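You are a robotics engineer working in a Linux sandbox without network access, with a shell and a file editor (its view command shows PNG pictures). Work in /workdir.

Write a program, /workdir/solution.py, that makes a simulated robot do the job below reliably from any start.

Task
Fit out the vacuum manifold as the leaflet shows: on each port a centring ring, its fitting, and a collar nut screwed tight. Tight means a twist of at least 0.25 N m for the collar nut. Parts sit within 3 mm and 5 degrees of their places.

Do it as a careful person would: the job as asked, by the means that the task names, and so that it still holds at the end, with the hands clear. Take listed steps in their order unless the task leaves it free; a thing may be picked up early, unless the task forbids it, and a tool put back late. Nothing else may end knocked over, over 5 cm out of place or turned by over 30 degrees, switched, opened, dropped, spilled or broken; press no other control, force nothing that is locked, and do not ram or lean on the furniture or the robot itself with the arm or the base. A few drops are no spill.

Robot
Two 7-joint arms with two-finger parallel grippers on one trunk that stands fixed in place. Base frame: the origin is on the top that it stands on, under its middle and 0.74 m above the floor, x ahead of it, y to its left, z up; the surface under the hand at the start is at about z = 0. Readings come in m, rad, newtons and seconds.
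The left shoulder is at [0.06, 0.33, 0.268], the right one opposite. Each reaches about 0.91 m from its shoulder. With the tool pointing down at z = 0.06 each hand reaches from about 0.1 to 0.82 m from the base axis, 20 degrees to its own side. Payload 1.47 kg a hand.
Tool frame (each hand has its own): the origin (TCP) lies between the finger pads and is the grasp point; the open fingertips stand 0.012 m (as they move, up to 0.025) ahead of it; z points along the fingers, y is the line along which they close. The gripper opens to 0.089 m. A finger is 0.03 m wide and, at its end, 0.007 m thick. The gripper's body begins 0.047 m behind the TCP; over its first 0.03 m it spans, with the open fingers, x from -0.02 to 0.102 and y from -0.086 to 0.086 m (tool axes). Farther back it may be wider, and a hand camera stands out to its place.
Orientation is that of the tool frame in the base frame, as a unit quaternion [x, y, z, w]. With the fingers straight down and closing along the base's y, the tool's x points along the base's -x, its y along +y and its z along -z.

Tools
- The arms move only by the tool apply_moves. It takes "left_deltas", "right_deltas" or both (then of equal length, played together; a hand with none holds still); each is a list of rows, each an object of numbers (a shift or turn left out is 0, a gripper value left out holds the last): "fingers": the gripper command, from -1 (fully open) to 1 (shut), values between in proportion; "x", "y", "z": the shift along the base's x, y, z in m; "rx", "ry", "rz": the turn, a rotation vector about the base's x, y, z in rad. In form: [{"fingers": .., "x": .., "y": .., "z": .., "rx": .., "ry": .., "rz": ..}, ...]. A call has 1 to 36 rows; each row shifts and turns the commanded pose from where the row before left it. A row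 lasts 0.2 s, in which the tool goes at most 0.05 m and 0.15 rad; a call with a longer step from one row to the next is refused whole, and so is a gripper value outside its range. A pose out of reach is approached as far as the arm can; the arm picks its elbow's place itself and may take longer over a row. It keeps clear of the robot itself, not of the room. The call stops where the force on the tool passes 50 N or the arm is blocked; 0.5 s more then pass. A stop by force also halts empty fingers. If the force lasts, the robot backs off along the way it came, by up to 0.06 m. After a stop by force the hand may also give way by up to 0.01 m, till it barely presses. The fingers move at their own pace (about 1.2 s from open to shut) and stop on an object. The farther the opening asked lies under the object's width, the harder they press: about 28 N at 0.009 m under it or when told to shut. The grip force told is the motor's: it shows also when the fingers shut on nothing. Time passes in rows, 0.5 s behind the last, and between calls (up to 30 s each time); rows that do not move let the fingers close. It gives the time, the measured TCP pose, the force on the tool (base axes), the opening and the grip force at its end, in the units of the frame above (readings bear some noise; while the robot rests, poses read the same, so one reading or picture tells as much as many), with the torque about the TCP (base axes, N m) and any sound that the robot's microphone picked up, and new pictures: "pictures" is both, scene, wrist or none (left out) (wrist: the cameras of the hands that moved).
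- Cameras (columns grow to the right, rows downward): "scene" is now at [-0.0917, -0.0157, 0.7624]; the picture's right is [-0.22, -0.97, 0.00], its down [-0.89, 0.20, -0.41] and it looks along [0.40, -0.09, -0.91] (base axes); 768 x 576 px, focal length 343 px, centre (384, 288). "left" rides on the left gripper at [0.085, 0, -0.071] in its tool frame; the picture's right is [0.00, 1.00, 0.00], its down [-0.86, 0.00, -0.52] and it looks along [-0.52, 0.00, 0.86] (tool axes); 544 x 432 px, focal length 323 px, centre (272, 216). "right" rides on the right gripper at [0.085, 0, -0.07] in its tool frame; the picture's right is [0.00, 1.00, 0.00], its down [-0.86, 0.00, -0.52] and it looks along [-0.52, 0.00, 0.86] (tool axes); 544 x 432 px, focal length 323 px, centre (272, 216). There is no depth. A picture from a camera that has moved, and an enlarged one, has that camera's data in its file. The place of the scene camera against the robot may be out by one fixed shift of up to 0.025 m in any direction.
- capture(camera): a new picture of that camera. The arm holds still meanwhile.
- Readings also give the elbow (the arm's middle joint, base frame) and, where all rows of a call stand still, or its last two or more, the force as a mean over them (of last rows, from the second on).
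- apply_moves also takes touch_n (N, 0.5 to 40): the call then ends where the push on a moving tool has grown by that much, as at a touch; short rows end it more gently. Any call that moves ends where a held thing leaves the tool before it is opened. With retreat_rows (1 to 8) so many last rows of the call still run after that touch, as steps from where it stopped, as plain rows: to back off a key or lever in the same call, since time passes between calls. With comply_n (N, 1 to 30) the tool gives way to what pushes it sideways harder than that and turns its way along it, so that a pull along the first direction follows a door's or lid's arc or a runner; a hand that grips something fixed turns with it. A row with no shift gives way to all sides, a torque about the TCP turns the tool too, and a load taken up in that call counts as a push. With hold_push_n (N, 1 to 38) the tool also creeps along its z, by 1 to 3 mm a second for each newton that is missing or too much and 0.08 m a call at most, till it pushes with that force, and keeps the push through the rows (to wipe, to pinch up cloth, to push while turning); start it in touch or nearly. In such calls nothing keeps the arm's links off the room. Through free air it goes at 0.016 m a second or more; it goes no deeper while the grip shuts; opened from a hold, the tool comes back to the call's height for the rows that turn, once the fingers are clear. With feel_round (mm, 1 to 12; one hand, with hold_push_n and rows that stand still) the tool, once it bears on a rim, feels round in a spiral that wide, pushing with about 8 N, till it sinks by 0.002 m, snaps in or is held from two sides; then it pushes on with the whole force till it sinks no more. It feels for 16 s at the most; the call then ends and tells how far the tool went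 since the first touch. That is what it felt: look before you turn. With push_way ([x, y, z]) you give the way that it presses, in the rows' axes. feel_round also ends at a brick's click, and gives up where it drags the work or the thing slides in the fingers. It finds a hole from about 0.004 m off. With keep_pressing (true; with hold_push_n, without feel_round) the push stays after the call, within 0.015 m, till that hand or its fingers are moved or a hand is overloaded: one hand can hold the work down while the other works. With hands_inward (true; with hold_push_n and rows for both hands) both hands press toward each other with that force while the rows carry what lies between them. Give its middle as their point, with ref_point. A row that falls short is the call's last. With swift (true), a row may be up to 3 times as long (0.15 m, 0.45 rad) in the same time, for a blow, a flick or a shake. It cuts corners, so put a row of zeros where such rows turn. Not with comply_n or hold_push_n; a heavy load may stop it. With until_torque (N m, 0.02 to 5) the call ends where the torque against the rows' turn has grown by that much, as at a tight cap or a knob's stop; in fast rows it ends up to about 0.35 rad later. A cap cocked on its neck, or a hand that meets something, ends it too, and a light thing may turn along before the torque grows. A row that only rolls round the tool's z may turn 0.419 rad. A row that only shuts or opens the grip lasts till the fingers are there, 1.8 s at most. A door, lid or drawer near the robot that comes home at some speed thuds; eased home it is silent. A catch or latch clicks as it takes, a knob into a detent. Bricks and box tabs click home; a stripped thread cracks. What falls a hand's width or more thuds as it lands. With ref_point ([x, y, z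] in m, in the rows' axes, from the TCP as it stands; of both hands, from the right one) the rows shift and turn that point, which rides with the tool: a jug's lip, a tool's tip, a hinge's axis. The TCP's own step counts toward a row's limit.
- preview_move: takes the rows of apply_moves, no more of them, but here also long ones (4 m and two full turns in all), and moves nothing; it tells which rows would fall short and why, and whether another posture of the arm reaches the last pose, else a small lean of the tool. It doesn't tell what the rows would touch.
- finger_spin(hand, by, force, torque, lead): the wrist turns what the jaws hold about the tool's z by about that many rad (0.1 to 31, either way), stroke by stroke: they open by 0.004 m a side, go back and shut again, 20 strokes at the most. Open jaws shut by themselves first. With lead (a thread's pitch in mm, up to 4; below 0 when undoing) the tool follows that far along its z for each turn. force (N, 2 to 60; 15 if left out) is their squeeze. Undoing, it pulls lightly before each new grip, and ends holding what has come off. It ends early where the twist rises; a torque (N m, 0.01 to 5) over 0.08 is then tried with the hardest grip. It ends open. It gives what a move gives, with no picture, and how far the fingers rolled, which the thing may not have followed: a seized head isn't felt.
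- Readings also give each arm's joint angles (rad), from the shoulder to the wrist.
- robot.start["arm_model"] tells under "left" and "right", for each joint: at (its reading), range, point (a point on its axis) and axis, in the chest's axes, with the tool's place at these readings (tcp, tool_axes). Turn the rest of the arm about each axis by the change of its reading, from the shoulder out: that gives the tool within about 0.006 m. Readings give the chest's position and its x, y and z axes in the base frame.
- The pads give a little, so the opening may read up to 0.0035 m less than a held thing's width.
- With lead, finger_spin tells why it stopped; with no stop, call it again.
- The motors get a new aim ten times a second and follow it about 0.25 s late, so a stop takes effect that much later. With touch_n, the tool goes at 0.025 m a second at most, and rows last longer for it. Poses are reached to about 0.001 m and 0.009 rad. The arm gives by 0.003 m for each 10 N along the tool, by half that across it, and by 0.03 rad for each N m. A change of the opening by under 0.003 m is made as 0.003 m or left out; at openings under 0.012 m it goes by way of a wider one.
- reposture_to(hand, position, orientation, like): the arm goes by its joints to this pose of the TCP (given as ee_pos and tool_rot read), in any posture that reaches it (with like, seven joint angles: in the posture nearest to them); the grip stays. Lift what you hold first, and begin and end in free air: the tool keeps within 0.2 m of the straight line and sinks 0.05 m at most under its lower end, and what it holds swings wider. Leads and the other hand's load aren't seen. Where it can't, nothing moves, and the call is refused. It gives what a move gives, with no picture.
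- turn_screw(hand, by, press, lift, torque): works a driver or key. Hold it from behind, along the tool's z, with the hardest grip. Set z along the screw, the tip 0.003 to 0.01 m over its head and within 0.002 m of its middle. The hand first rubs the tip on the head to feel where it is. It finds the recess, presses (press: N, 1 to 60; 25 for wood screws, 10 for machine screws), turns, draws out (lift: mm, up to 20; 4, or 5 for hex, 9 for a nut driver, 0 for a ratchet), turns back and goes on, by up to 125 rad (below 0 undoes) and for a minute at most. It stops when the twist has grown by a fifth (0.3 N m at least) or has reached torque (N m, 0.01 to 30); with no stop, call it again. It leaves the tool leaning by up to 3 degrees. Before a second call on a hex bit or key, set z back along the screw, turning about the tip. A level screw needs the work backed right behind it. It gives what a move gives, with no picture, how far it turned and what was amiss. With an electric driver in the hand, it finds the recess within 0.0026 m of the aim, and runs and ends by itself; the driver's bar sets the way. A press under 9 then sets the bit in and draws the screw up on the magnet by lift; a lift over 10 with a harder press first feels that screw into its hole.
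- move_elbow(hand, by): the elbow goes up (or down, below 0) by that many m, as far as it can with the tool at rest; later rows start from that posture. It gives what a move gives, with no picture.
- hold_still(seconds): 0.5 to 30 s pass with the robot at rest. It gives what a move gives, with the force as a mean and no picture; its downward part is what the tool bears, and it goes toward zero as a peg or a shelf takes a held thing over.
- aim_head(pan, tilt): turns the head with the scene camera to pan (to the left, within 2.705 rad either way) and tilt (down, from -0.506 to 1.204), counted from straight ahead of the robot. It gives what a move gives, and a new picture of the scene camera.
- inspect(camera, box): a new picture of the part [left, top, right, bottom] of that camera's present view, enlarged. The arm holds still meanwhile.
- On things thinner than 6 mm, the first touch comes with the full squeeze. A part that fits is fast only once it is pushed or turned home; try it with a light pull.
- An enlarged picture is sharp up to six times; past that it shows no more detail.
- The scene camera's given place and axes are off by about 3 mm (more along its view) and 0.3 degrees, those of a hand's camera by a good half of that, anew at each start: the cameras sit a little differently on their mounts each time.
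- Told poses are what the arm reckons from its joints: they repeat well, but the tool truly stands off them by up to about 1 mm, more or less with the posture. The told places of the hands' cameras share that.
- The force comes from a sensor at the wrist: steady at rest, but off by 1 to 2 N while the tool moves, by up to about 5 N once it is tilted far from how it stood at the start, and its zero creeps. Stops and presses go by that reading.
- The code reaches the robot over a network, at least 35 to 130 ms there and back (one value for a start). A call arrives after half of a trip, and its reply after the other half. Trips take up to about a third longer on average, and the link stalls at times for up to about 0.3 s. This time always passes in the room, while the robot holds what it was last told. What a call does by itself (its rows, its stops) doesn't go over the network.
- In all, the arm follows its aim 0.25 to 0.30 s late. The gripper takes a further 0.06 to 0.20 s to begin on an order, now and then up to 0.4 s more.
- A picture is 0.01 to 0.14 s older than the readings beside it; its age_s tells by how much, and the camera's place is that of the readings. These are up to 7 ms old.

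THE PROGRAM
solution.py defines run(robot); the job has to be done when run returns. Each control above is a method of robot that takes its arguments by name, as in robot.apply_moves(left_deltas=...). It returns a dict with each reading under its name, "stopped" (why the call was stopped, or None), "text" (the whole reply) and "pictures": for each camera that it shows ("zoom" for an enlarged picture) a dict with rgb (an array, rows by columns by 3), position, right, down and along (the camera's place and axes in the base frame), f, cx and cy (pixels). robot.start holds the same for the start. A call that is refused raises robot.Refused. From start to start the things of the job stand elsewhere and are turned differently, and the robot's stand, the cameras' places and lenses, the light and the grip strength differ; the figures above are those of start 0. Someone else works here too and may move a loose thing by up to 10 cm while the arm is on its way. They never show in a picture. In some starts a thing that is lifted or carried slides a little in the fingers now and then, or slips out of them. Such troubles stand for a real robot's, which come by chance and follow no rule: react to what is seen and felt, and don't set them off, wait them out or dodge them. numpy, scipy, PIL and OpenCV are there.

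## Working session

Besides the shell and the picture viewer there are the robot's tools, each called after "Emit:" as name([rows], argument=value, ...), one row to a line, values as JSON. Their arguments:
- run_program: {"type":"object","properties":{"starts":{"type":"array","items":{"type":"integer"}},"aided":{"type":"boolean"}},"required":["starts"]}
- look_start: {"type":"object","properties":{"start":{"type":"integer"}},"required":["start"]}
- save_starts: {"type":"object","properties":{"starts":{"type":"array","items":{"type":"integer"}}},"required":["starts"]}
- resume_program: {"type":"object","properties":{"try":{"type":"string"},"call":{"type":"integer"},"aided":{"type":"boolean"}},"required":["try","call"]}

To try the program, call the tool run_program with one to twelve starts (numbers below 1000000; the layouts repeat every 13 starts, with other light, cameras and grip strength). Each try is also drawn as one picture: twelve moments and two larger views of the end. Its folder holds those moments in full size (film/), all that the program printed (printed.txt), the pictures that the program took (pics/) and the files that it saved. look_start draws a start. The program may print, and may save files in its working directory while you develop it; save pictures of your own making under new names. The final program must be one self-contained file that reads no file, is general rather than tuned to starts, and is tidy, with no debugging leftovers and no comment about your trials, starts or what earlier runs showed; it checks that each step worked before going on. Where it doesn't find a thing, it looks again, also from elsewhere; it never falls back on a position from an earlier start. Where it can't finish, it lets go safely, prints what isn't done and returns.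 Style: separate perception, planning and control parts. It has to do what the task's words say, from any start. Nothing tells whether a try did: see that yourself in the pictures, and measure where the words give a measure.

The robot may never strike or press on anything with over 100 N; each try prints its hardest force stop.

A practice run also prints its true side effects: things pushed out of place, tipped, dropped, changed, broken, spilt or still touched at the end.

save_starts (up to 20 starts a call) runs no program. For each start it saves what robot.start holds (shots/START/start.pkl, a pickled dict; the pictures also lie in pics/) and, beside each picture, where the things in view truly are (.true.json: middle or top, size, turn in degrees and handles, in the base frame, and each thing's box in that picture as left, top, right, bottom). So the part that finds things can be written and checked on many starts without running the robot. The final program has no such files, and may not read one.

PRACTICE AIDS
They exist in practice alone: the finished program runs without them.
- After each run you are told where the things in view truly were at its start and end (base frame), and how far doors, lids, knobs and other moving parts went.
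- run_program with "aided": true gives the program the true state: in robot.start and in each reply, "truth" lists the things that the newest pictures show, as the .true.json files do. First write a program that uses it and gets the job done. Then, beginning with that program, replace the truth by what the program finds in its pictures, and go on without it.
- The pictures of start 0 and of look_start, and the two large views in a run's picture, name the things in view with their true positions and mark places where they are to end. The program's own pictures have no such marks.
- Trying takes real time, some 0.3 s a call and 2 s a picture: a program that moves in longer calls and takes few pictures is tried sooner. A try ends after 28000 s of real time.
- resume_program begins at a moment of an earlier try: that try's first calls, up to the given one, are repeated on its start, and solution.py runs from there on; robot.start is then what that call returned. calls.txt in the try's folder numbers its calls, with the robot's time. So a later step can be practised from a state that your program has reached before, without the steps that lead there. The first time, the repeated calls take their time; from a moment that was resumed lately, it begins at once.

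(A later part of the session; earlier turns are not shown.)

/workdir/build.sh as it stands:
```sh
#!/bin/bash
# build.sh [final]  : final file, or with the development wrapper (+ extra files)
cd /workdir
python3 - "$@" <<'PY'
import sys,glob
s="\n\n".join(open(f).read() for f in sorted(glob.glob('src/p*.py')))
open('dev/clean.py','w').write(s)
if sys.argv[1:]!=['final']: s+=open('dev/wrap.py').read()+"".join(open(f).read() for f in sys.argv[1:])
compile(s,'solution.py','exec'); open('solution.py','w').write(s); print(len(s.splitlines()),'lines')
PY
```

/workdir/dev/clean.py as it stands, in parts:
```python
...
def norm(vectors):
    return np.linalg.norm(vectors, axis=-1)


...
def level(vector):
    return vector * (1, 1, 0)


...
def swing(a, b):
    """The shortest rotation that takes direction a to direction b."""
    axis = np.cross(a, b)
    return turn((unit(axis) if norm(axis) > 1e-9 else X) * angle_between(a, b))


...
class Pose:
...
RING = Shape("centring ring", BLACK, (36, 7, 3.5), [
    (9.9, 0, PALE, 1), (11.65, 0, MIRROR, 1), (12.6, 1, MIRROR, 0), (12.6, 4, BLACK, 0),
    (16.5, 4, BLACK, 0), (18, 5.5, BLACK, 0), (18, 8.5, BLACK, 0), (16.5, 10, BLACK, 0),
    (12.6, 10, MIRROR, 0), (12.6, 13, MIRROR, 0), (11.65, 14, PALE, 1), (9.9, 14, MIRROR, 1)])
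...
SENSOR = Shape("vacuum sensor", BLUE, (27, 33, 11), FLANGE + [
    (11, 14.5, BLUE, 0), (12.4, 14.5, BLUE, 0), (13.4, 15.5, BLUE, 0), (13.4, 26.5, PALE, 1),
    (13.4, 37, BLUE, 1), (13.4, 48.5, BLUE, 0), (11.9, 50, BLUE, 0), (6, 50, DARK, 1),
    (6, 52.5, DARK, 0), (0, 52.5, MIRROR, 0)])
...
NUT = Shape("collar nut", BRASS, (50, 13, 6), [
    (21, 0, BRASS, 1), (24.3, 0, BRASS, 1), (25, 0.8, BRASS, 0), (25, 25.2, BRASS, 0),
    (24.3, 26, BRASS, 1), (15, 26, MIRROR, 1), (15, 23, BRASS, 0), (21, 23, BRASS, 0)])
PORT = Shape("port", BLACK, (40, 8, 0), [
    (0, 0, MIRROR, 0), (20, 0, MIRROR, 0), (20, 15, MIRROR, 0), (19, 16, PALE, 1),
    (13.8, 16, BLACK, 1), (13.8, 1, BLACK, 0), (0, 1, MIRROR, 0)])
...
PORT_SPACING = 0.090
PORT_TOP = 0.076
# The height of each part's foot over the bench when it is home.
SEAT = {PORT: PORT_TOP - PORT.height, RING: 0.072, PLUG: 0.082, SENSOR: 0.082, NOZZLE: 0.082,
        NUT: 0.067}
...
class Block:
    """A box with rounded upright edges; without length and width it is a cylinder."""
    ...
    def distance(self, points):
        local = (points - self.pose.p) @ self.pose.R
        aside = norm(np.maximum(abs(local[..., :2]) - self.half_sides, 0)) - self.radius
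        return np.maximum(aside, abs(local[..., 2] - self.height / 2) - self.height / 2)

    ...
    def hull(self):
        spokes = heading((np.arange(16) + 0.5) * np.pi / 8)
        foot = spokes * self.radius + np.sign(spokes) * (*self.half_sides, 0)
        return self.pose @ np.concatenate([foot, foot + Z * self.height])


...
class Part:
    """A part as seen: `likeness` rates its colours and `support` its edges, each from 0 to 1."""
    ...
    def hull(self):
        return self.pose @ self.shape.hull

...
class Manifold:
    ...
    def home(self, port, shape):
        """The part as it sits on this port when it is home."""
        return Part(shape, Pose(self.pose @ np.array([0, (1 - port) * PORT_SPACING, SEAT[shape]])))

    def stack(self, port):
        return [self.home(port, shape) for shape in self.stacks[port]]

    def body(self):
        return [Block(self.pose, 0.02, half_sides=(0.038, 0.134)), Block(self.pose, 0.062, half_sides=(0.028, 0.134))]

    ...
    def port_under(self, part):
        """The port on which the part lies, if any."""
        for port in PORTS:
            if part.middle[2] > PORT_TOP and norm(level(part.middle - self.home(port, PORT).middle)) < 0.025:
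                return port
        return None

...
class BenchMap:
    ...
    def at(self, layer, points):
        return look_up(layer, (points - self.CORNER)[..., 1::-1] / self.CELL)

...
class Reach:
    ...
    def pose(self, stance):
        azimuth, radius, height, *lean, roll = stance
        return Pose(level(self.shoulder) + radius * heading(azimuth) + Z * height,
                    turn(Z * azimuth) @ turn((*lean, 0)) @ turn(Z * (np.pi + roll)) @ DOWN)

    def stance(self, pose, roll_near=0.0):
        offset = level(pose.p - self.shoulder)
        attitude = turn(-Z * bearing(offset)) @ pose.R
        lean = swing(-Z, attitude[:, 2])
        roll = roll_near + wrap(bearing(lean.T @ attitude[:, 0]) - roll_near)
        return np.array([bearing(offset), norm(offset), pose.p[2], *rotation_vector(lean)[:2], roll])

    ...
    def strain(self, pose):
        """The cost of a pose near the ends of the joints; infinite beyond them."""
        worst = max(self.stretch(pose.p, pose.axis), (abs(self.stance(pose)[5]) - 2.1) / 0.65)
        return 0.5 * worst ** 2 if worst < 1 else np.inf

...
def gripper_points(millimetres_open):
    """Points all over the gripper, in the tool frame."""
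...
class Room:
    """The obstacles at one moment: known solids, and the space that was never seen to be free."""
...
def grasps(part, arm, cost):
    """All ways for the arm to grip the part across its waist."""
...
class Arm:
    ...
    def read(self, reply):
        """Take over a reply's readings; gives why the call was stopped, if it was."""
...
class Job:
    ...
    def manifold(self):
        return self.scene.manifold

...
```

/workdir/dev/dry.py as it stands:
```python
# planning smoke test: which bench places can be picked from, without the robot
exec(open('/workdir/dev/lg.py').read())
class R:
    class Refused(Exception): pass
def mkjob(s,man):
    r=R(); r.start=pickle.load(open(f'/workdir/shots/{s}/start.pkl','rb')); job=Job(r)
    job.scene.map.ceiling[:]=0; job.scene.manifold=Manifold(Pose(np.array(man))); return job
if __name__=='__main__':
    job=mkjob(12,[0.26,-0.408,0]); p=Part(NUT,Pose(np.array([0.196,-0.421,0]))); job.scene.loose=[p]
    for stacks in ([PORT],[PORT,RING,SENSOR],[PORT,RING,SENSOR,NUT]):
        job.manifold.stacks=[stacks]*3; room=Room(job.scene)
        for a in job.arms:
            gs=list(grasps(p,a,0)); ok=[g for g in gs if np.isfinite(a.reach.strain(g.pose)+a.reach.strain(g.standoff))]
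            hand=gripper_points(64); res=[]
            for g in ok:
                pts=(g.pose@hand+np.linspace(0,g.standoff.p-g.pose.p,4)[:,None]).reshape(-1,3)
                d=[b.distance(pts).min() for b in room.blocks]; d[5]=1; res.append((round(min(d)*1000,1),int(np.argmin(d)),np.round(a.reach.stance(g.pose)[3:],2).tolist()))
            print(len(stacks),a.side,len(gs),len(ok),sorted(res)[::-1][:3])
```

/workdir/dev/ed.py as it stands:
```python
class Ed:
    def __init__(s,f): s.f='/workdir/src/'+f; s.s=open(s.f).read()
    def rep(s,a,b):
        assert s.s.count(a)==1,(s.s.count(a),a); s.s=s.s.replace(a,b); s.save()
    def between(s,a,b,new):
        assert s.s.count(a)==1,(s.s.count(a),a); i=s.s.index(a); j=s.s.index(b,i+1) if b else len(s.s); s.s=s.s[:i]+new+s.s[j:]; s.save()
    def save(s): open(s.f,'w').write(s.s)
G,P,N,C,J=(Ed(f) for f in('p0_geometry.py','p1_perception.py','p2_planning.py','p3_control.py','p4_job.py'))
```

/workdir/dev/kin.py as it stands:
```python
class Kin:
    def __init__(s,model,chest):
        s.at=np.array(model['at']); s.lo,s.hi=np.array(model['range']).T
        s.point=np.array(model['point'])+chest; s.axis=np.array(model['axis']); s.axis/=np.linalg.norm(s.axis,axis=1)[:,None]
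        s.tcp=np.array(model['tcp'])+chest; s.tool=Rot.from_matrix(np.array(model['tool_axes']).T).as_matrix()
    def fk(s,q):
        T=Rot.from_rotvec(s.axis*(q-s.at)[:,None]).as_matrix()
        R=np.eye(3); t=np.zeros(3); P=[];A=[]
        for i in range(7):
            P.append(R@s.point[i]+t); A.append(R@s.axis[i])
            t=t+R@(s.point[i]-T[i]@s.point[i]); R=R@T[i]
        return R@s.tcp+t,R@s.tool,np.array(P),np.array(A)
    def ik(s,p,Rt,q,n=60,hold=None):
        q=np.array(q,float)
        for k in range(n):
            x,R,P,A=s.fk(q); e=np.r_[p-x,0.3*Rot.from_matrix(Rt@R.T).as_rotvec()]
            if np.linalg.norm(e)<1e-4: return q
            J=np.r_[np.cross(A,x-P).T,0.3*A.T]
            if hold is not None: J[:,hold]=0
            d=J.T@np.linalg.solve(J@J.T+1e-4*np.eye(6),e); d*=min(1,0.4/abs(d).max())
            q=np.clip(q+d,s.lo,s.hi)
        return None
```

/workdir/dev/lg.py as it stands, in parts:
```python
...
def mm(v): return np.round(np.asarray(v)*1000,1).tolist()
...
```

View /workdir/view/a.png

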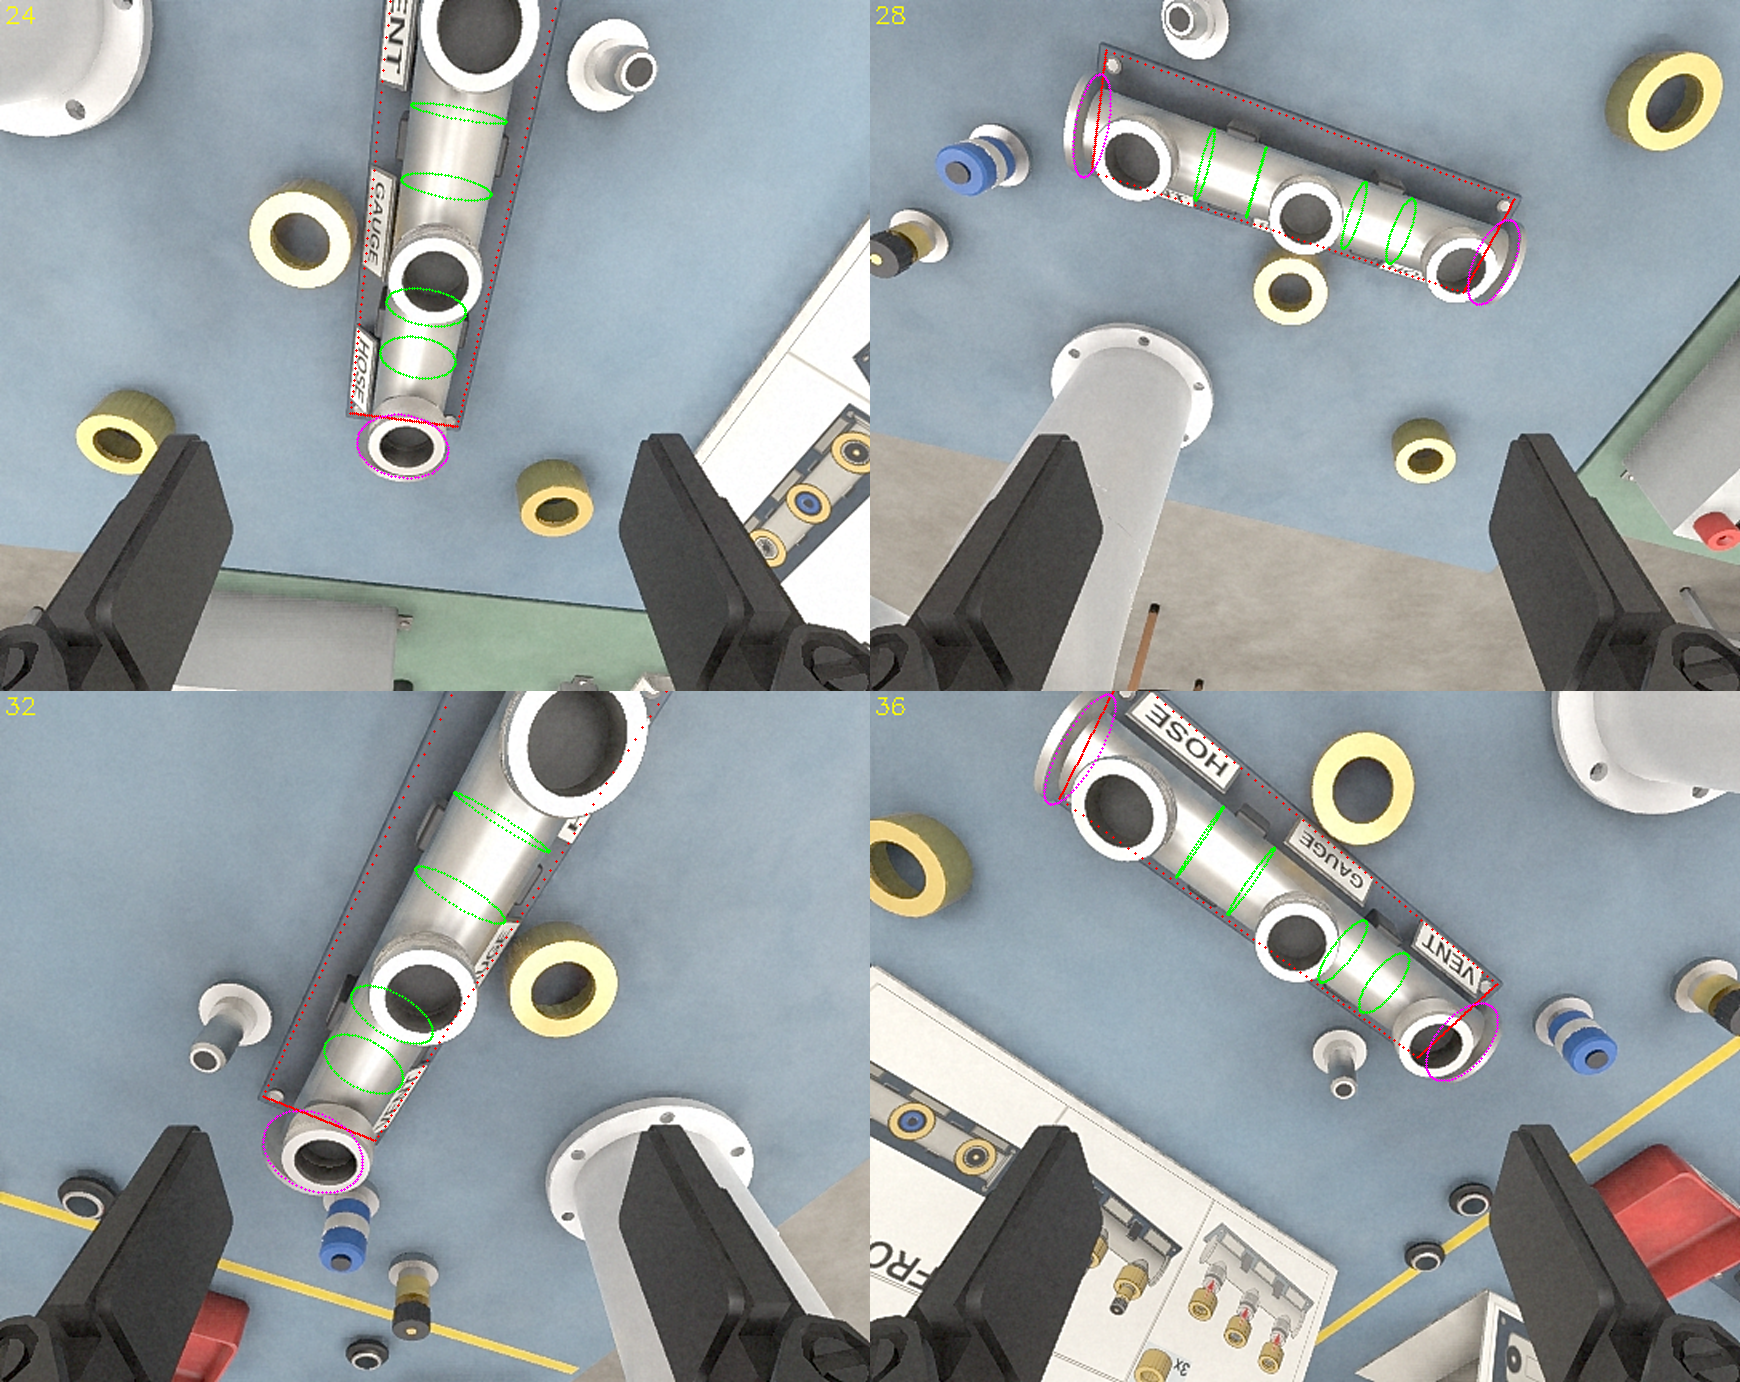

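```bash
cd /workdir && cat > /tmp/e.py <<'E'
exec(open('/workdir/dev/ed.py').read())
P.between("    def body(self):","    def port_under(",'''    def body(self):
        """Blocks for the plate, the labels and saddles on it, the tube and its end flanges."""
        plate = [Block(self.pose, height, half_sides=(half, 0.131)) for height, half in ((0.009, 0.036), (0.015, 0.031), (0.03, 0.025))]
        tube = [Block(self.pose @ Pose(np.array([0, start, 0.038]), swing(Z, Y)), length, radius)
                for start, length, radius in ((-0.131, 0.01, 0.028), (-0.121, 0.242, 0.02), (0.121, 0.01, 0.028))]
        return plate + tube

    def towers(self):
        """Blocks for the ports and all that stands on them, each as wide as it is where it is gripped."""
        return [Block(Pose(level(part.middle) + Z * 0.038), part.hull[:, 2].max() - 0.038, part.shape.width / 2)
                for port in PORTS for part in self.stack(port)]

''')
E
python3 /tmp/e.py && bash build.sh && cat > /tmp/a.py <<'E'
__name__='x'
exec(open('/workdir/dev/dry.py').read())
job=mkjob(12,[0.2607,-0.408,0]); p=Part(NUT,Pose(np.array([0.196,-0.420,0]))); job.scene.loose=[p]
for stacks in ([PORT],[PORT,RING,SENSOR],[PORT,RING,SENSOR,NUT]):
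  job.manifold.stacks=[stacks]*3; room=Room(job.scene)
  for op in (64,58):
    for a in job.arms[1:]:
        gs=list(grasps(p,a,0)); ok=[g for g in gs if np.isfinite(a.reach.strain(g.pose)+a.reach.strain(g.standoff))]
        hand=gripper_points(op); res=[]
        for g in ok:
            pts=(g.pose@hand+np.linspace(0,g.standoff.p-g.pose.p,4)[:,None]).reshape(-1,3)
            d=[b.distance(pts).min() if norm(b.middle-p.middle)>0.01 else 1 for b in room.blocks]; res.append((float(round(min(d)*1000,1)),int(np.argmin(d)),np.round(a.reach.stance(g.pose)[3:],2).tolist(),round(float(a.reach.strain(g.pose)),2),mm(g.standoff.p-g.pose.p)))
        print(len(stacks),op,a.side,len(gs),len(ok))
        for r in sorted(res)[::-1][:6]: print('    ',r)
E
python3 /tmp/a.py
```

```text
1715 lines
1 64 right 612 236
     (5.9, 15, [0.92, -0.4, 1.16], 0.18, [-85.8, -49.6, 63.6])
     (5.9, 15, [0.92, -0.4, -1.98], 0.18, [-85.8, -49.6, 63.6])
     (4.7, 7, [-0.06, 0.24, 0.24], 0.37, [14.9, -5.4, 62.0])
     (4.7, 7, [-0.06, 0.24, 0.24], 0.37, [0.0, 0.0, 62.0])
     (2.7, 2, [0.97, -0.23, 1.34], 0.0, [0.0, 0.0, 63.6])
     (2.7, 2, [0.97, -0.23, 1.34], 0.0, [-75.9, -63.7, 63.6])
1 58 right 612 236
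     (7.4, 2, [0.92, -0.4, 1.16], 0.18, [-85.8, -49.6, 63.6])
     (7.4, 2, [0.92, -0.4, -1.98], 0.18, [-85.8, -49.6, 63.6])
     (4.7, 7, [-0.06, 0.24, 0.24], 0.37, [14.9, -5.4, 62.0])
     (4.7, 7, [-0.06, 0.24, 0.24], 0.37, [0.0, 0.0, 62.0])
     (3.9, 2, [0.97, -0.23, 1.34], 0.0, [0.0, 0.0, 63.6])
     (3.9, 2, [0.97, -0.23, 1.34], 0.0, [-75.9, -63.7, 63.6])
3 64 right 612 236
     (5.9, 21, [0.92, -0.4, 1.16], 0.18, [-85.8, -49.6, 63.6])
     (5.9, 21, [0.92, -0.4, -1.98], 0.18, [-85.8, -49.6, 63.6])
     (2.7, 2, [0.97, -0.23, 1.34], 0.0, [0.0, 0.0, 63.6])
     (2.7, 2, [0.97, -0.23, 1.34], 0.0, [-75.9, -63.7, 63.6])
     (2.7, 2, [0.97, -0.23, -1.8], 0.0, [0.0, 0.0, 63.6])
     (2.7, 2, [0.97, -0.23, -1.8], 0.0, [-75.9, -63.7, 63.6])
3 58 right 612 236
     (7.4, 2, [0.92, -0.4, 1.16], 0.18, [-85.8, -49.6, 63.6])
     (7.4, 2, [0.92, -0.4, -1.98], 0.18, [-85.8, -49.6, 63.6])
     (3.9, 2, [0.97, -0.23, 1.34], 0.0, [0.0, 0.0, 63.6])
     (3.9, 2, [0.97, -0.23, 1.34], 0.0, [-75.9, -63.7, 63.6])
     (3.9, 2, [0.97, -0.23, -1.8], 0.0, [0.0, 0.0, 63.6])
     (3.9, 2, [0.97, -0.23, -1.8], 0.0, [-75.9, -63.7, 63.6])
4 64 right 612 236
     (5.9, 24, [0.92, -0.4, 1.16], 0.18, [-85.8, -49.6, 63.6])
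     (5.9, 24, [0.92, -0.4, -1.98], 0.18, [-85.8, -49.6, 63.6])
     (2.7, 2, [0.97, -0.23, 1.34], 0.0, [0.0, 0.0, 63.6])
     (2.7, 2, [0.97, -0.23, 1.34], 0.0, [-75.9, -63.7, 63.6])
     (2.7, 2, [0.97, -0.23, -1.8], 0.0, [0.0, 0.0, 63.6])
     (2.7, 2, [0.97, -0.23, -1.8], 0.0, [-75.9, -63.7, 63.6])
4 58 right 612 236
     (7.4, 2, [0.92, -0.4, 1.16], 0.18, [-85.8, -49.6, 63.6])
     (7.4, 2, [0.92, -0.4, -1.98], 0.18, [-85.8, -49.6, 63.6])
     (3.9, 2, [0.97, -0.23, 1.34], 0.0, [0.0, 0.0, 63.6])
     (3.9, 2, [0.97, -0.23, 1.34], 0.0, [-75.9, -63.7, 63.6])
     (3.9, 2, [0.97, -0.23, -1.8], 0.0, [0.0, 0.0, 63.6])
     (3.9, 2, [0.97, -0.23, -1.8], 0.0, [-75.9, -63.7, 63.6])
```

```bash
cd /workdir && cat > /tmp/a.py <<'E'
__name__='x'
exec(open('/workdir/dev/dry.py').read())
Rot=Rotation
exec(open('/workdir/dev/kin.py').read())
job=mkjob(12,[0.2607,-0.408,0]); p=Part(NUT,Pose(np.array([0.196,-0.420,0]))); job.scene.loose=[p]
st=job.robot.start; K=Kin(st['arm_model']['right'],np.array(st['chest position']))
q=K.at.copy()
for j4 in (2.8,2.9,3.0,3.1,3.159):
    q[3]=j4; x,R_,P_,A=K.fk(q); print(j4,norm(P_[5]-P_[1]),norm(P_[4]-P_[1]))
a=job.arms[1]
rng=np.random.default_rng(0)
for stacks in ([PORT],[PORT,RING,SENSOR]):
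    job.manifold.stacks=[stacks]*3; room=Room(job.scene)
    gs=list(grasps(p,a,0)); hand=gripper_points(64); res=[]
    for g in gs:
        pts=(g.pose@hand+np.linspace(0,g.standoff.p-g.pose.p,4)[:,None]).reshape(-1,3)
        d=[b.distance(pts).min() if norm(b.middle-p.middle)>0.01 else 1 for b in room.blocks]; res.append((float(round(min(d)*1000,1)),int(np.argmin(d)),np.round(a.reach.stance(g.pose)[3:],2).tolist(),round(float(a.reach.strain(g.pose)),2),mm(g.standoff.p-g.pose.p),g))
    print(len(stacks))
    for r in sorted(res,key=lambda r:-r[0])[:14]:
        g=r[-1]; sols=[s for s in (K.ik(g.pose.p,g.pose.R,K.at+rng.normal(0,.6,7)) for _ in range(12)) if s is not None]
        print('    ',r[:-1],len(sols),np.round(min(sols,key=lambda s:abs(s[4])),2) if sols else '')
E
python3 /tmp/a.py
```

```text
2.8 0.24028083622117147 0.24028083622117147
2.9 0.2107351726866756 0.2107351726866756
3.0 0.18099101201500384 0.18099101201500384
3.1 0.15131622228196354 0.15131622228196354
3.159 0.1340111586777682 0.1340111586777682
1
     (5.9, 15, [0.92, -0.4, -1.98], 0.18, [-85.8, -49.6, 63.6]) 12 [-0.22 -0.45 -1.74  3.06  0.31  0.79  0.51]
     (5.9, 15, [0.92, -0.4, 1.16], 0.18, [-85.8, -49.6, 63.6]) 5 [-0.41 -0.85 -1.97  3.05 -0.46  0.82 -2.11]
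     (4.7, 7, [-0.06, 0.24, 0.24], 0.37, [0.0, 0.0, 62.0]) 10 [-0.52 -0.47 -0.03  3.11 -0.09  0.74 -0.12]
     (4.7, 7, [-0.06, 0.24, 0.24], 0.37, [14.9, -5.4, 62.0]) 6 [-0.61 -0.47  0.1   3.11  0.    0.74 -0.18]
     (2.7, 2, [0.97, -0.23, -1.8], 0.0, [0.0, 0.0, 63.6]) 12 [-0.14 -0.73 -1.9   2.98 -0.2   0.84  0.86]
     (2.7, 2, [0.97, -0.23, -1.8], 0.0, [-75.9, -63.7, 63.6]) 12 [-0.07 -0.59 -1.86  2.99  0.04  0.82  0.68]
     (2.7, 2, [0.97, -0.23, 1.34], 0.0, [0.0, 0.0, 63.6]) 3 [-0.02 -0.5  -1.84  2.98  0.18  0.83 -2.56]
     (2.7, 2, [0.97, -0.23, 1.34], 0.0, [-75.9, -63.7, 63.6]) 4 [-0.43 -1.37 -2.04  2.91 -0.93  1.22 -1.72]
     (1.8, 16, [-0.23, 0.11, -2.01], inf, [13.7, 7.9, 62.0]) 4 [-1.13 -1.01  1.3   3.13  1.    1.01  1.66]
     (0.7, 16, [-0.2, 0.14, -2.19], inf, [14.9, 5.4, 62.0]) 6 [-0.92 -0.67  0.83  3.16  0.49  0.76  2.12]
     (0.0, 2, [0.73, -0.19, -1.83], inf, [-45.4, -38.1, 63.7]) 12 [-0.47 -0.6  -1.34  3.15 -0.07  0.71  0.91]
     (0.0, 0, [1.0, -0.05, -1.62], 0.0, [0.0, 0.0, 63.6]) 11 [-3.02  0.6   1.24  2.9   0.01  0.89  0.68]
     (0.0, 0, [1.0, -0.05, -1.62], 0.0, [-63.7, -75.9, 63.6]) 12 [ 0.08 -0.68 -1.91  2.9  -0.12  0.9   0.78]
     (0.0, 2, [0.75, -0.06, -1.65], 0.18, [0.0, 0.0, 63.7]) 11 [-0.24 -0.65 -1.5   3.07 -0.23  0.77  0.97]
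3
     (5.9, 21, [0.92, -0.4, -1.98], 0.18, [-85.8, -49.6, 63.6]) 12 [-0.41 -0.86 -1.97  3.05 -0.48  0.83  1.05]
     (5.9, 21, [0.92, -0.4, 1.16], 0.18, [-85.8, -49.6, 63.6]) 4 [-0.66 -1.36 -2.11  2.99 -1.02  1.21 -1.69]
     (2.7, 2, [0.97, -0.23, -1.8], 0.0, [0.0, 0.0, 63.6]) 10 [-0.23 -0.91 -1.96  2.97 -0.48  0.91  1.07]
     (2.7, 2, [0.97, -0.23, -1.8], 0.0, [-75.9, -63.7, 63.6]) 11 [-2.3   0.11  0.68  2.94  0.74  1.04  0.16]
     (2.7, 2, [0.97, -0.23, 1.34], 0.0, [0.0, 0.0, 63.6]) 2 [-0.43 -1.36 -2.04  2.91 -0.93  1.22 -1.72]
     (2.7, 2, [0.97, -0.23, 1.34], 0.0, [-75.9, -63.7, 63.6]) 0 
     (0.0, 2, [0.73, -0.19, -1.83], inf, [-45.4, -38.1, 63.7]) 12 [-0.54 -0.49 -1.14  3.15  0.21  0.72  0.74]
     (0.0, 0, [1.0, -0.05, -1.62], 0.0, [0.0, 0.0, 63.6]) 12 [-2.17  0.16  0.63  2.87  0.62  1.06  0.19]
     (0.0, 0, [1.0, -0.05, -1.62], 0.0, [-63.7, -75.9, 63.6]) 12 [ 0.22 -0.47 -1.92  2.9   0.2   0.91  0.53]
     (0.0, 2, [0.75, -0.06, -1.65], 0.18, [0.0, 0.0, 63.7]) 10 [-0.39 -0.37 -1.11  3.06  0.32  0.79  0.6 ]
     (0.0, 2, [0.75, -0.06, -1.65], 0.18, [-38.1, -45.4, 63.7]) 12 [-0.27 -0.54 -1.38  3.07 -0.02  0.76  0.83]
     (0.0, 2, [0.73, -0.19, 1.32], inf, [-45.4, -38.1, 63.7]) 5 [-0.89 -0.31 -0.58  3.12  0.65  0.82 -2.69]
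     (0.0, 2, [0.75, -0.06, 1.49], 0.18, [0.0, 0.0, 63.7]) 5 [-0.38 -1.58 -1.9   2.96 -1.15  1.43 -1.49]
     (0.0, 2, [0.75, -0.06, 1.49], 0.18, [-38.1, -45.4, 63.7]) 4 [-0.25 -0.62 -1.47  3.07 -0.17  0.77 -2.21]
```

```bash
cd /workdir && cat > /tmp/e.py <<'E'
exec(open('/workdir/dev/ed.py').read())
P.between("    def towers(self):","    def port_under(",'''    def towers(self):
        """Blocks round the ports and all that stands on them, which is slim above the nuts."""
        blocks = []
        for port, stack in enumerate(self.stacks):
            foot = Pose(level(self.home(port, PORT).middle) + Z * TUBE_HEIGHT)
            top, radius = max(SEAT[shape] + shape.height for shape in stack), max(shape.radius for shape in stack)
            blocks += [Block(foot, min(top, SEAT[NUT] + NUT.height) - TUBE_HEIGHT, radius),
                       Block(foot, top - TUBE_HEIGHT, SENSOR.width / 2)]
        return blocks

''')
P.rep("np.array([0, start, 0.038])","np.array([0, start, TUBE_HEIGHT])")
G.rep("PORT_TOP = 0.076\n","TUBE_HEIGHT = 0.038\nPORT_TOP = 0.076\n")
E
python3 /tmp/e.py && bash build.sh; grep -n "" runs/011_start6/printed.txt | cut -c1-230 | awk 'NR>0' | grep -v "PREVIEW" | tail -260 | head -70; grep -c PREVIEW runs/011_start6/printed.txt; tail -8 runs/011_start6/printed.txt | cut -c1-300
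```

```text
1721 lines
336:[738 #518]    approach 0.0500 -> <goal right [189.4, 90.1, 27.9] st[1.27, 0.44, 0.03, 0.0, 0.0, 1.69] c-0.88> 
337:[742 #520] > lose <ring [189.7, 90.4, 0.1] ax[0.0, 0.0, 1.0] l1.00 s1.00>
338:[745 #525]    look  -> . +<ring [189.5, 90.1, 14.0] ax[0.0, -0.0, -1.0] l0.99 s1.00>
339:[745 #525] > pick_up [<ring [226.8, -41.1, 19.6] ax[0.825, -0.471, -0.312] l0.91 s0.53>,<ring [-35.2, -90.3, 5.7] ax[-0.486, 0.002, 0.874] l0.84 s0.60>,<ring [189.5, 90.1, 14.0] ax[0.0, -0.0, -1.0] l0.99 s1.00>]
343:[766 #534]    approach 0.0500 -> <goal right [203.8, 84.9, 26.4] st[1.24, 0.44, 0.03, 1.12, -0.02, 1.56] c8.08>  cpu2.5
344:[766 #536]    look  -> . +<ring [189.1, 89.8, 0.0] ax[0.0, 0.0, 1.0] l0.73 s1.00> -ring
345:[766 #536]    confirm <ring [189.5, 90.1, 14.0] ax[0.0, -0.0, -1.0] l0.99 s1.00> -> None 
346:[772 #539]    confirm <ring [189.1, 89.8, 14.0] ax[0.0, -0.0, -1.0] l0.99 s1.00> -> None 
347:[773 #540]    grip right <ring [189.1, 90.1, 14.0] ax[0.0, -0.0, -1.0] l0.99 s1.00> -> True tcp[203.5, 84.6, 27.1] F[-0.2, -1.1, 0.5] op0.0324 sq2.9 held<ring [189.0, 89.9, 14.0] ax[0.0, 0.001, -1.0] l1.00 s1.00>
348:[775 #541] > set_down right
349:[781 #544]    approach 0.0500 -> <goal right [262.6, 60.1, 33.4] st[1.09, 0.44, 0.03, -0.45, 0.02, 1.53] c5.57> 
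350:[786 #546] > lose <ring [273.8, 53.6, 18.1] ax[0.866, -0.499, 0.0] l1.00 s1.00>
351:[789 #552]    look  -> . +<ring [277.7, 32.8, 19.7] ax[-0.83, 0.458, -0.317] l0.78 s0.69>
352:[789 #552] > pick_up [<ring [226.8, -41.1, 19.6] ax[0.825, -0.471, -0.312] l0.91 s0.53>,<ring [-35.2, -90.3, 5.7] ax[-0.486, 0.002, 0.874] l0.84 s0.60>,<ring [189.1, 89.8, 0.0] ax[0.0, 0.0, 1.0] l0.73 s1.00>,<ring [277.7, 32.8
353:[793 #554]    approach 0.0500 -> <goal right [189.1, 89.8, 27.6] st[1.27, 0.44, 0.03, 0.0, 0.0, 1.52] c0.02> 
354:[793 #555]    look  -> . -ring
355:[793 #555] > lose <ring [189.1, 89.8, 0.0] ax[0.0, 0.0, 1.0] l0.73 s1.00>
356:Trying again: the centring ring is no longer where it was.
357:[793 #555] > back_off 
358:[796 #558]    look  -> . 
359:[796 #558] > pick_up [<ring [226.8, -41.1, 19.6] ax[0.825, -0.471, -0.312] l0.91 s0.53>,<ring [-35.2, -90.3, 5.7] ax[-0.486, 0.002, 0.874] l0.84 s0.60>,<ring [276.8, 33.6, 19.7] ax[-0.83, 0.458, -0.317] l0.78 s0.69>]
360:[804 #560]    approach 0.0500 -> <goal right [257.7, 44.1, 33.5] st[1.08, 0.42, 0.03, -1.12, 0.02, -1.59] c3.11> 
361:[804 #561]    look  -> . 
362:[804 #561]    confirm <ring [276.8, 33.6, 19.7] ax[-0.83, 0.458, -0.317] l0.78 s0.69> -> None 
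363:[808 #564]    confirm <ring [277.8, 34.0, 19.5] ax[-0.836, 0.475, -0.274] l0.78 s0.69> -> None 
364:[810 #565]    grip right <ring [281.1, 30.9, 19.5] ax[-0.825, 0.485, -0.289] l0.78 s0.69> -> True tcp[258.7, 44.3, 33.7] F[-0.4, -0.4, 0.9] op0.0316 sq3.2 held<ring [281.6, 31.8, 19.5] ax[-0.839, 0.462, -0.289] l1.00 s1.00>
365:[811 #566] > set_down right
366:[814 #568]    approach 0.0500 -> <goal right [246.9, 74.8, 38.9] st[1.14, 0.45, 0.04, -0.83, -0.07, -1.49] c5.41> 
367:[819 #570] > lose <ring [266.8, 67.6, 17.1] ax[-0.939, 0.344, -0.003] l1.00 s1.00>
368:[822 #575]    look  -> . +<ring [271.6, 65.2, -0.0] ax[0.0, 0.0, 1.0] l0.99 s1.00> -ring
369:[822 #575] > pick_up [<ring [226.8, -41.1, 19.6] ax[0.825, -0.471, -0.312] l0.91 s0.53>,<ring [-35.2, -90.3, 5.7] ax[-0.486, 0.002, 0.874] l0.84 s0.60>,<ring [271.6, 65.2, -0.0] ax[0.0, 0.0, 1.0] l0.99 s1.00>]
370:[826 #577]    approach 0.0500 -> <goal right [271.6, 65.2, 27.6] st[1.08, 0.45, 0.03, 0.0, 0.0, -1.43] c0.02> 
371:[826 #578]    look  -> . 
372:[826 #578]    confirm <ring [270.9, 65.3, -0.0] ax[0.0, 0.0, 1.0] l0.99 s1.00> -> None 
373:[831 #581]    confirm <ring [270.9, 65.3, -0.0] ax[0.0, 0.0, 1.0] l0.99 s1.00> -> None 
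374:[833 #582]    grip right <ring [271.0, 65.2, -0.0] ax[0.0, 0.0, 1.0] l0.99 s1.00> -> True tcp[270.9, 65.4, 27.9] F[-0.5, -0.6, 1.1] op0.0316 sq3.3 held<ring [271.0, 65.3, -0.0] ax[0.001, 0.003, 1.0] l1.00 s1.00>
375:[834 #583] > put_on 2
376:Trying again: there is no clear way for the hand.
377:[834 #583] > back_off 
378:[838 #586]    look  -> . -ring
379:[838 #586] > set_down right
380:[841 #588]    approach 0.0500 -> <goal right [259.9, 70.1, 27.9] st[1.11, 0.45, 0.03, 0.01, 0.0, -1.46] c-0.89> 
381:[846 #590] > lose <ring [260.8, 70.0, -0.0] ax[-0.002, -0.001, 1.0] l1.00 s1.00>
382:[848 #594]    look  -> . +<ring [261.2, 69.8, -0.0] ax[0.0, 0.0, 1.0] l0.89 s0.99>
383:[848 #594] > pick_up [<ring [226.8, -41.1, 19.6] ax[0.825, -0.471, -0.312] l0.91 s0.53>,<ring [-35.2, -90.3, 5.7] ax[-0.486, 0.002, 0.874] l0.84 s0.60>,<ring [261.2, 69.8, -0.0] ax[0.0, 0.0, 1.0] l0.89 s0.99>]
384:[851 #596]    approach 0.0500 -> <goal right [261.2, 69.8, 27.6] st[1.1, 0.45, 0.03, 0.0, 0.0, -1.45] c0.02> 
385:[851 #597]    look  -> . 
386:[851 #597]    confirm <ring [260.8, 70.2, -0.0] ax[0.0, 0.0, 1.0] l0.89 s0.99> -> None 
387:[856 #600]    confirm <ring [260.8, 70.2, -0.0] ax[0.0, 0.0, 1.0] l0.89 s0.99> -> None 
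388:[858 #601]    grip right <ring [260.3, 70.3, -0.0] ax[0.0, 0.0, 1.0] l0.89 s0.99> -> False tcp[261.2, 70.4, 27.7] F[-0.3, -0.1, 0.3] op0.0316 sq0.2
389:Trying again: the fingers did not get hold of the centring ring.
390:[861 #603] > back_off 
391:[864 #605]    look  -> . 
392:[864 #605] > pick_up [<ring [226.8, -41.1, 19.6] ax[0.825, -0.471, -0.312] l0.91 s0.53>,<ring [-35.2, -90.3, 5.7] ax[-0.486, 0.002, 0.874] l0.84 s0.60>,<ring [261.2, 70.5, -0.0] ax[0.0, 0.0, 1.0] l0.89 s0.99>]
393:[867 #607]    approach 0.0500 -> <goal right [261.2, 70.5, 27.6] st[1.11, 0.45, 0.03, 0.0, 0.0, -0.76] c0.03> 
394:[867 #608]    look  -> . 
395:[867 #608]    confirm <ring [260.9, 70.2, -0.0] ax[0.0, 0.0, 1.0] l0.89 s0.99> -> None 
396:[872 #611]    confirm <ring [260.9, 70.2, -0.0] ax[0.0, 0.0, 1.0] l0.89 s0.99> -> None 
397:[874 #612]    grip right <ring [260.6, 70.4, -0.0] ax[0.0, 0.0, 1.0] l0.89 s0.99> -> True tcp[261.5, 70.4, 27.6] F[-0.4, -0.5, 0.9] op0.032 sq3.3 held<ring [260.7, 70.1, -0.0] ax[0.0, -0.0, 1.0] l1.00 s1.00>
398:[876 #613] > put_on 2
399:Trying again: there is no clear way for the hand.
400:[876 #613] > back_off 
401:[880 #616]    look  -> . -ring
402:[880 #616] > set_down right
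403:[882 #618]    approach 0.0500 -> <goal right [260.8, 70.3, 27.6] st[1.11, 0.45, 0.03, 0.0, 0.0, -0.76] c-0.90> 
404:[887 #620] > lose <ring [259.0, 70.1, -0.0] ax[0.0, -0.0, 1.0] l1.00 s1.00>
405:[890 #625]    look  -> . +<ring [259.3, 70.5, 0.0] ax[0.0, 0.0, 1.0] l0.97 s0.99>
406:[890 #625] > pick_up [<ring [226.8, -41.1, 19.6] ax[0.825, -0.471, -0.312] l0.91 s0.53>,<ring [-35.2, -90.3, 5.7] ax[-0.486, 0.002, 0.874] l0.84 s0.60>,<ring [259.3, 70.5, 0.0] ax[0.0, 0.0, 1.0] l0.97 s0.99>]
407:[893 #627]    approach 0.0500 -> <goal right [259.3, 70.5, 27.6] st[1.11, 0.45, 0.03, 0.0, 0.0, -0.76] c0.02> 
408:[893 #628]    look  -> . 
7
[999 #772]    look  -> . 
Trying again: there is no clear way for the hand.
[999 #772] > back_off 
[999 #773]    look  -> . 
Stopped: too many steps went wrong.
[999 #773] > finish 
Not done: the centring ring on HOSE, the vent plug on VENT, the vacuum sensor on GAUGE, the hose nozzle on HOSE, the collar nut on VENT, the collar nut on GAUGE, the collar nut on HOSE.
sim 1056.9 real 1083 cpu 133 calls 775 pics 288
```

```bash
cd /workdir && ls dev; grep -l "class Replay" dev/* /tmp/*.py; grep -n "Trying again\|put_on\|uppermost\|STOP" runs/011_start6/printed.txt | cut -c1-200 | head -60
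```

```text
base.py
clean.py
drops.py
dry.py
ed.py
kin.py
lg.py
m1.py
m2.py
m3.py
m4.py
m5.py
news.py
t1.py
t2.py
t3.py
vis.py
wrap.py
29:[83 #56] > put_on 0
34:[93 #64]    uppermost 0 -> <ring [210.7, -67.6, 71.6] ax[-0.001, -0.001, 1.0] l0.97 s0.97> home[209.7, -67.2]
41:[119 #75] > put_on 1
46:[131 #85]    uppermost 1 -> <ring [210.8, -157.9, 71.4] ax[-0.004, -0.002, 1.0] l0.67 s0.95> home[209.8, -157.2]
64:[178 #114] > put_on 2
65:Trying again: there is no clear way for the hand.
86:Trying again: the centring ring is no longer where it was.
93:Trying again: the centring ring is no longer where it was.
112:[276 #185] > put_on 2
113:Trying again: there is no clear way for the hand.
134:Trying again: the centring ring is no longer where it was.
153:[380 #251] > put_on 2
154:Trying again: there is no clear way for the hand.
167:[405 #270] > put_on 2
168:Trying again: there is no clear way for the hand.
189:Trying again: the centring ring is no longer where it was.
208:[496 #335] > put_on 2
209:Trying again: there is no clear way for the hand.
230:Trying again: the centring ring is no longer where it was.
249:[588 #399]    STOP apply_moves stopped in row 5 (right hand): the held thing left the tool; the commanded pose is now the measured one
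250:Trying again: stopped in row 5 (right hand): the held thing left the tool; the commanded pose is now the measured one.
261:[605 #413] > put_on 2
262:Trying again: there is no clear way for the hand.
275:[630 #433] > put_on 2
276:Trying again: there is no clear way for the hand.
289:[655 #453] > put_on 2
290:Trying again: there is no clear way for the hand.
303:[681 #473] > put_on 2
304:Trying again: there is no clear way for the hand.
317:[706 #493] > put_on 2
318:Trying again: there is no clear way for the hand.
331:[731 #513] > put_on 2
332:Trying again: there is no clear way for the hand.
356:Trying again: the centring ring is no longer where it was.
375:[834 #583] > put_on 2
376:Trying again: there is no clear way for the hand.
389:Trying again: the fingers did not get hold of the centring ring.
398:[876 #613] > put_on 2
399:Trying again: there is no clear way for the hand.
412:[901 #633] > put_on 2
413:Trying again: there is no clear way for the hand.
437:Trying again: the centring ring is no longer where it was.
447:[986 #687]    STOP apply_moves stopped in row 6 (right hand): the held thing left the tool; the commanded pose is now the measured one
448:Trying again: stopped in row 6 (right hand): the held thing left the tool; the commanded pose is now the measured one.
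454:[997 #698]    uppermost 0 -> <ring [211.4, -69.0, 70.7] ax[-0.006, 0.0, 1.0] l0.92 s0.97> home[209.7, -67.2]
456:[999 #701]    uppermost 1 -> <ring [211.7, -158.6, 70.5] ax[-0.005, 0.001, 1.0] l0.95 s0.96> home[209.8, -157.2]
457:Trying again: there is no clear way for the hand.
460:Trying again: there is no clear way for the hand.
463:Trying again: there is no clear way for the hand.
466:Trying again: there is no clear way for the hand.
469:Trying again: there is no clear way for the hand.
472:Trying again: there is no clear way for the hand.
475:Trying again: there is no clear way for the hand.
478:Trying again: there is no clear way for the hand.
481:Trying again: there is no clear way for the hand.
484:Trying again: there is no clear way for the hand.
487:Trying again: there is no clear way for the hand.
490:Trying again: there is no clear way for the hand.
493:Trying again: there is no clear way for the hand.
496:Trying again: there is no clear way for the hand.
```

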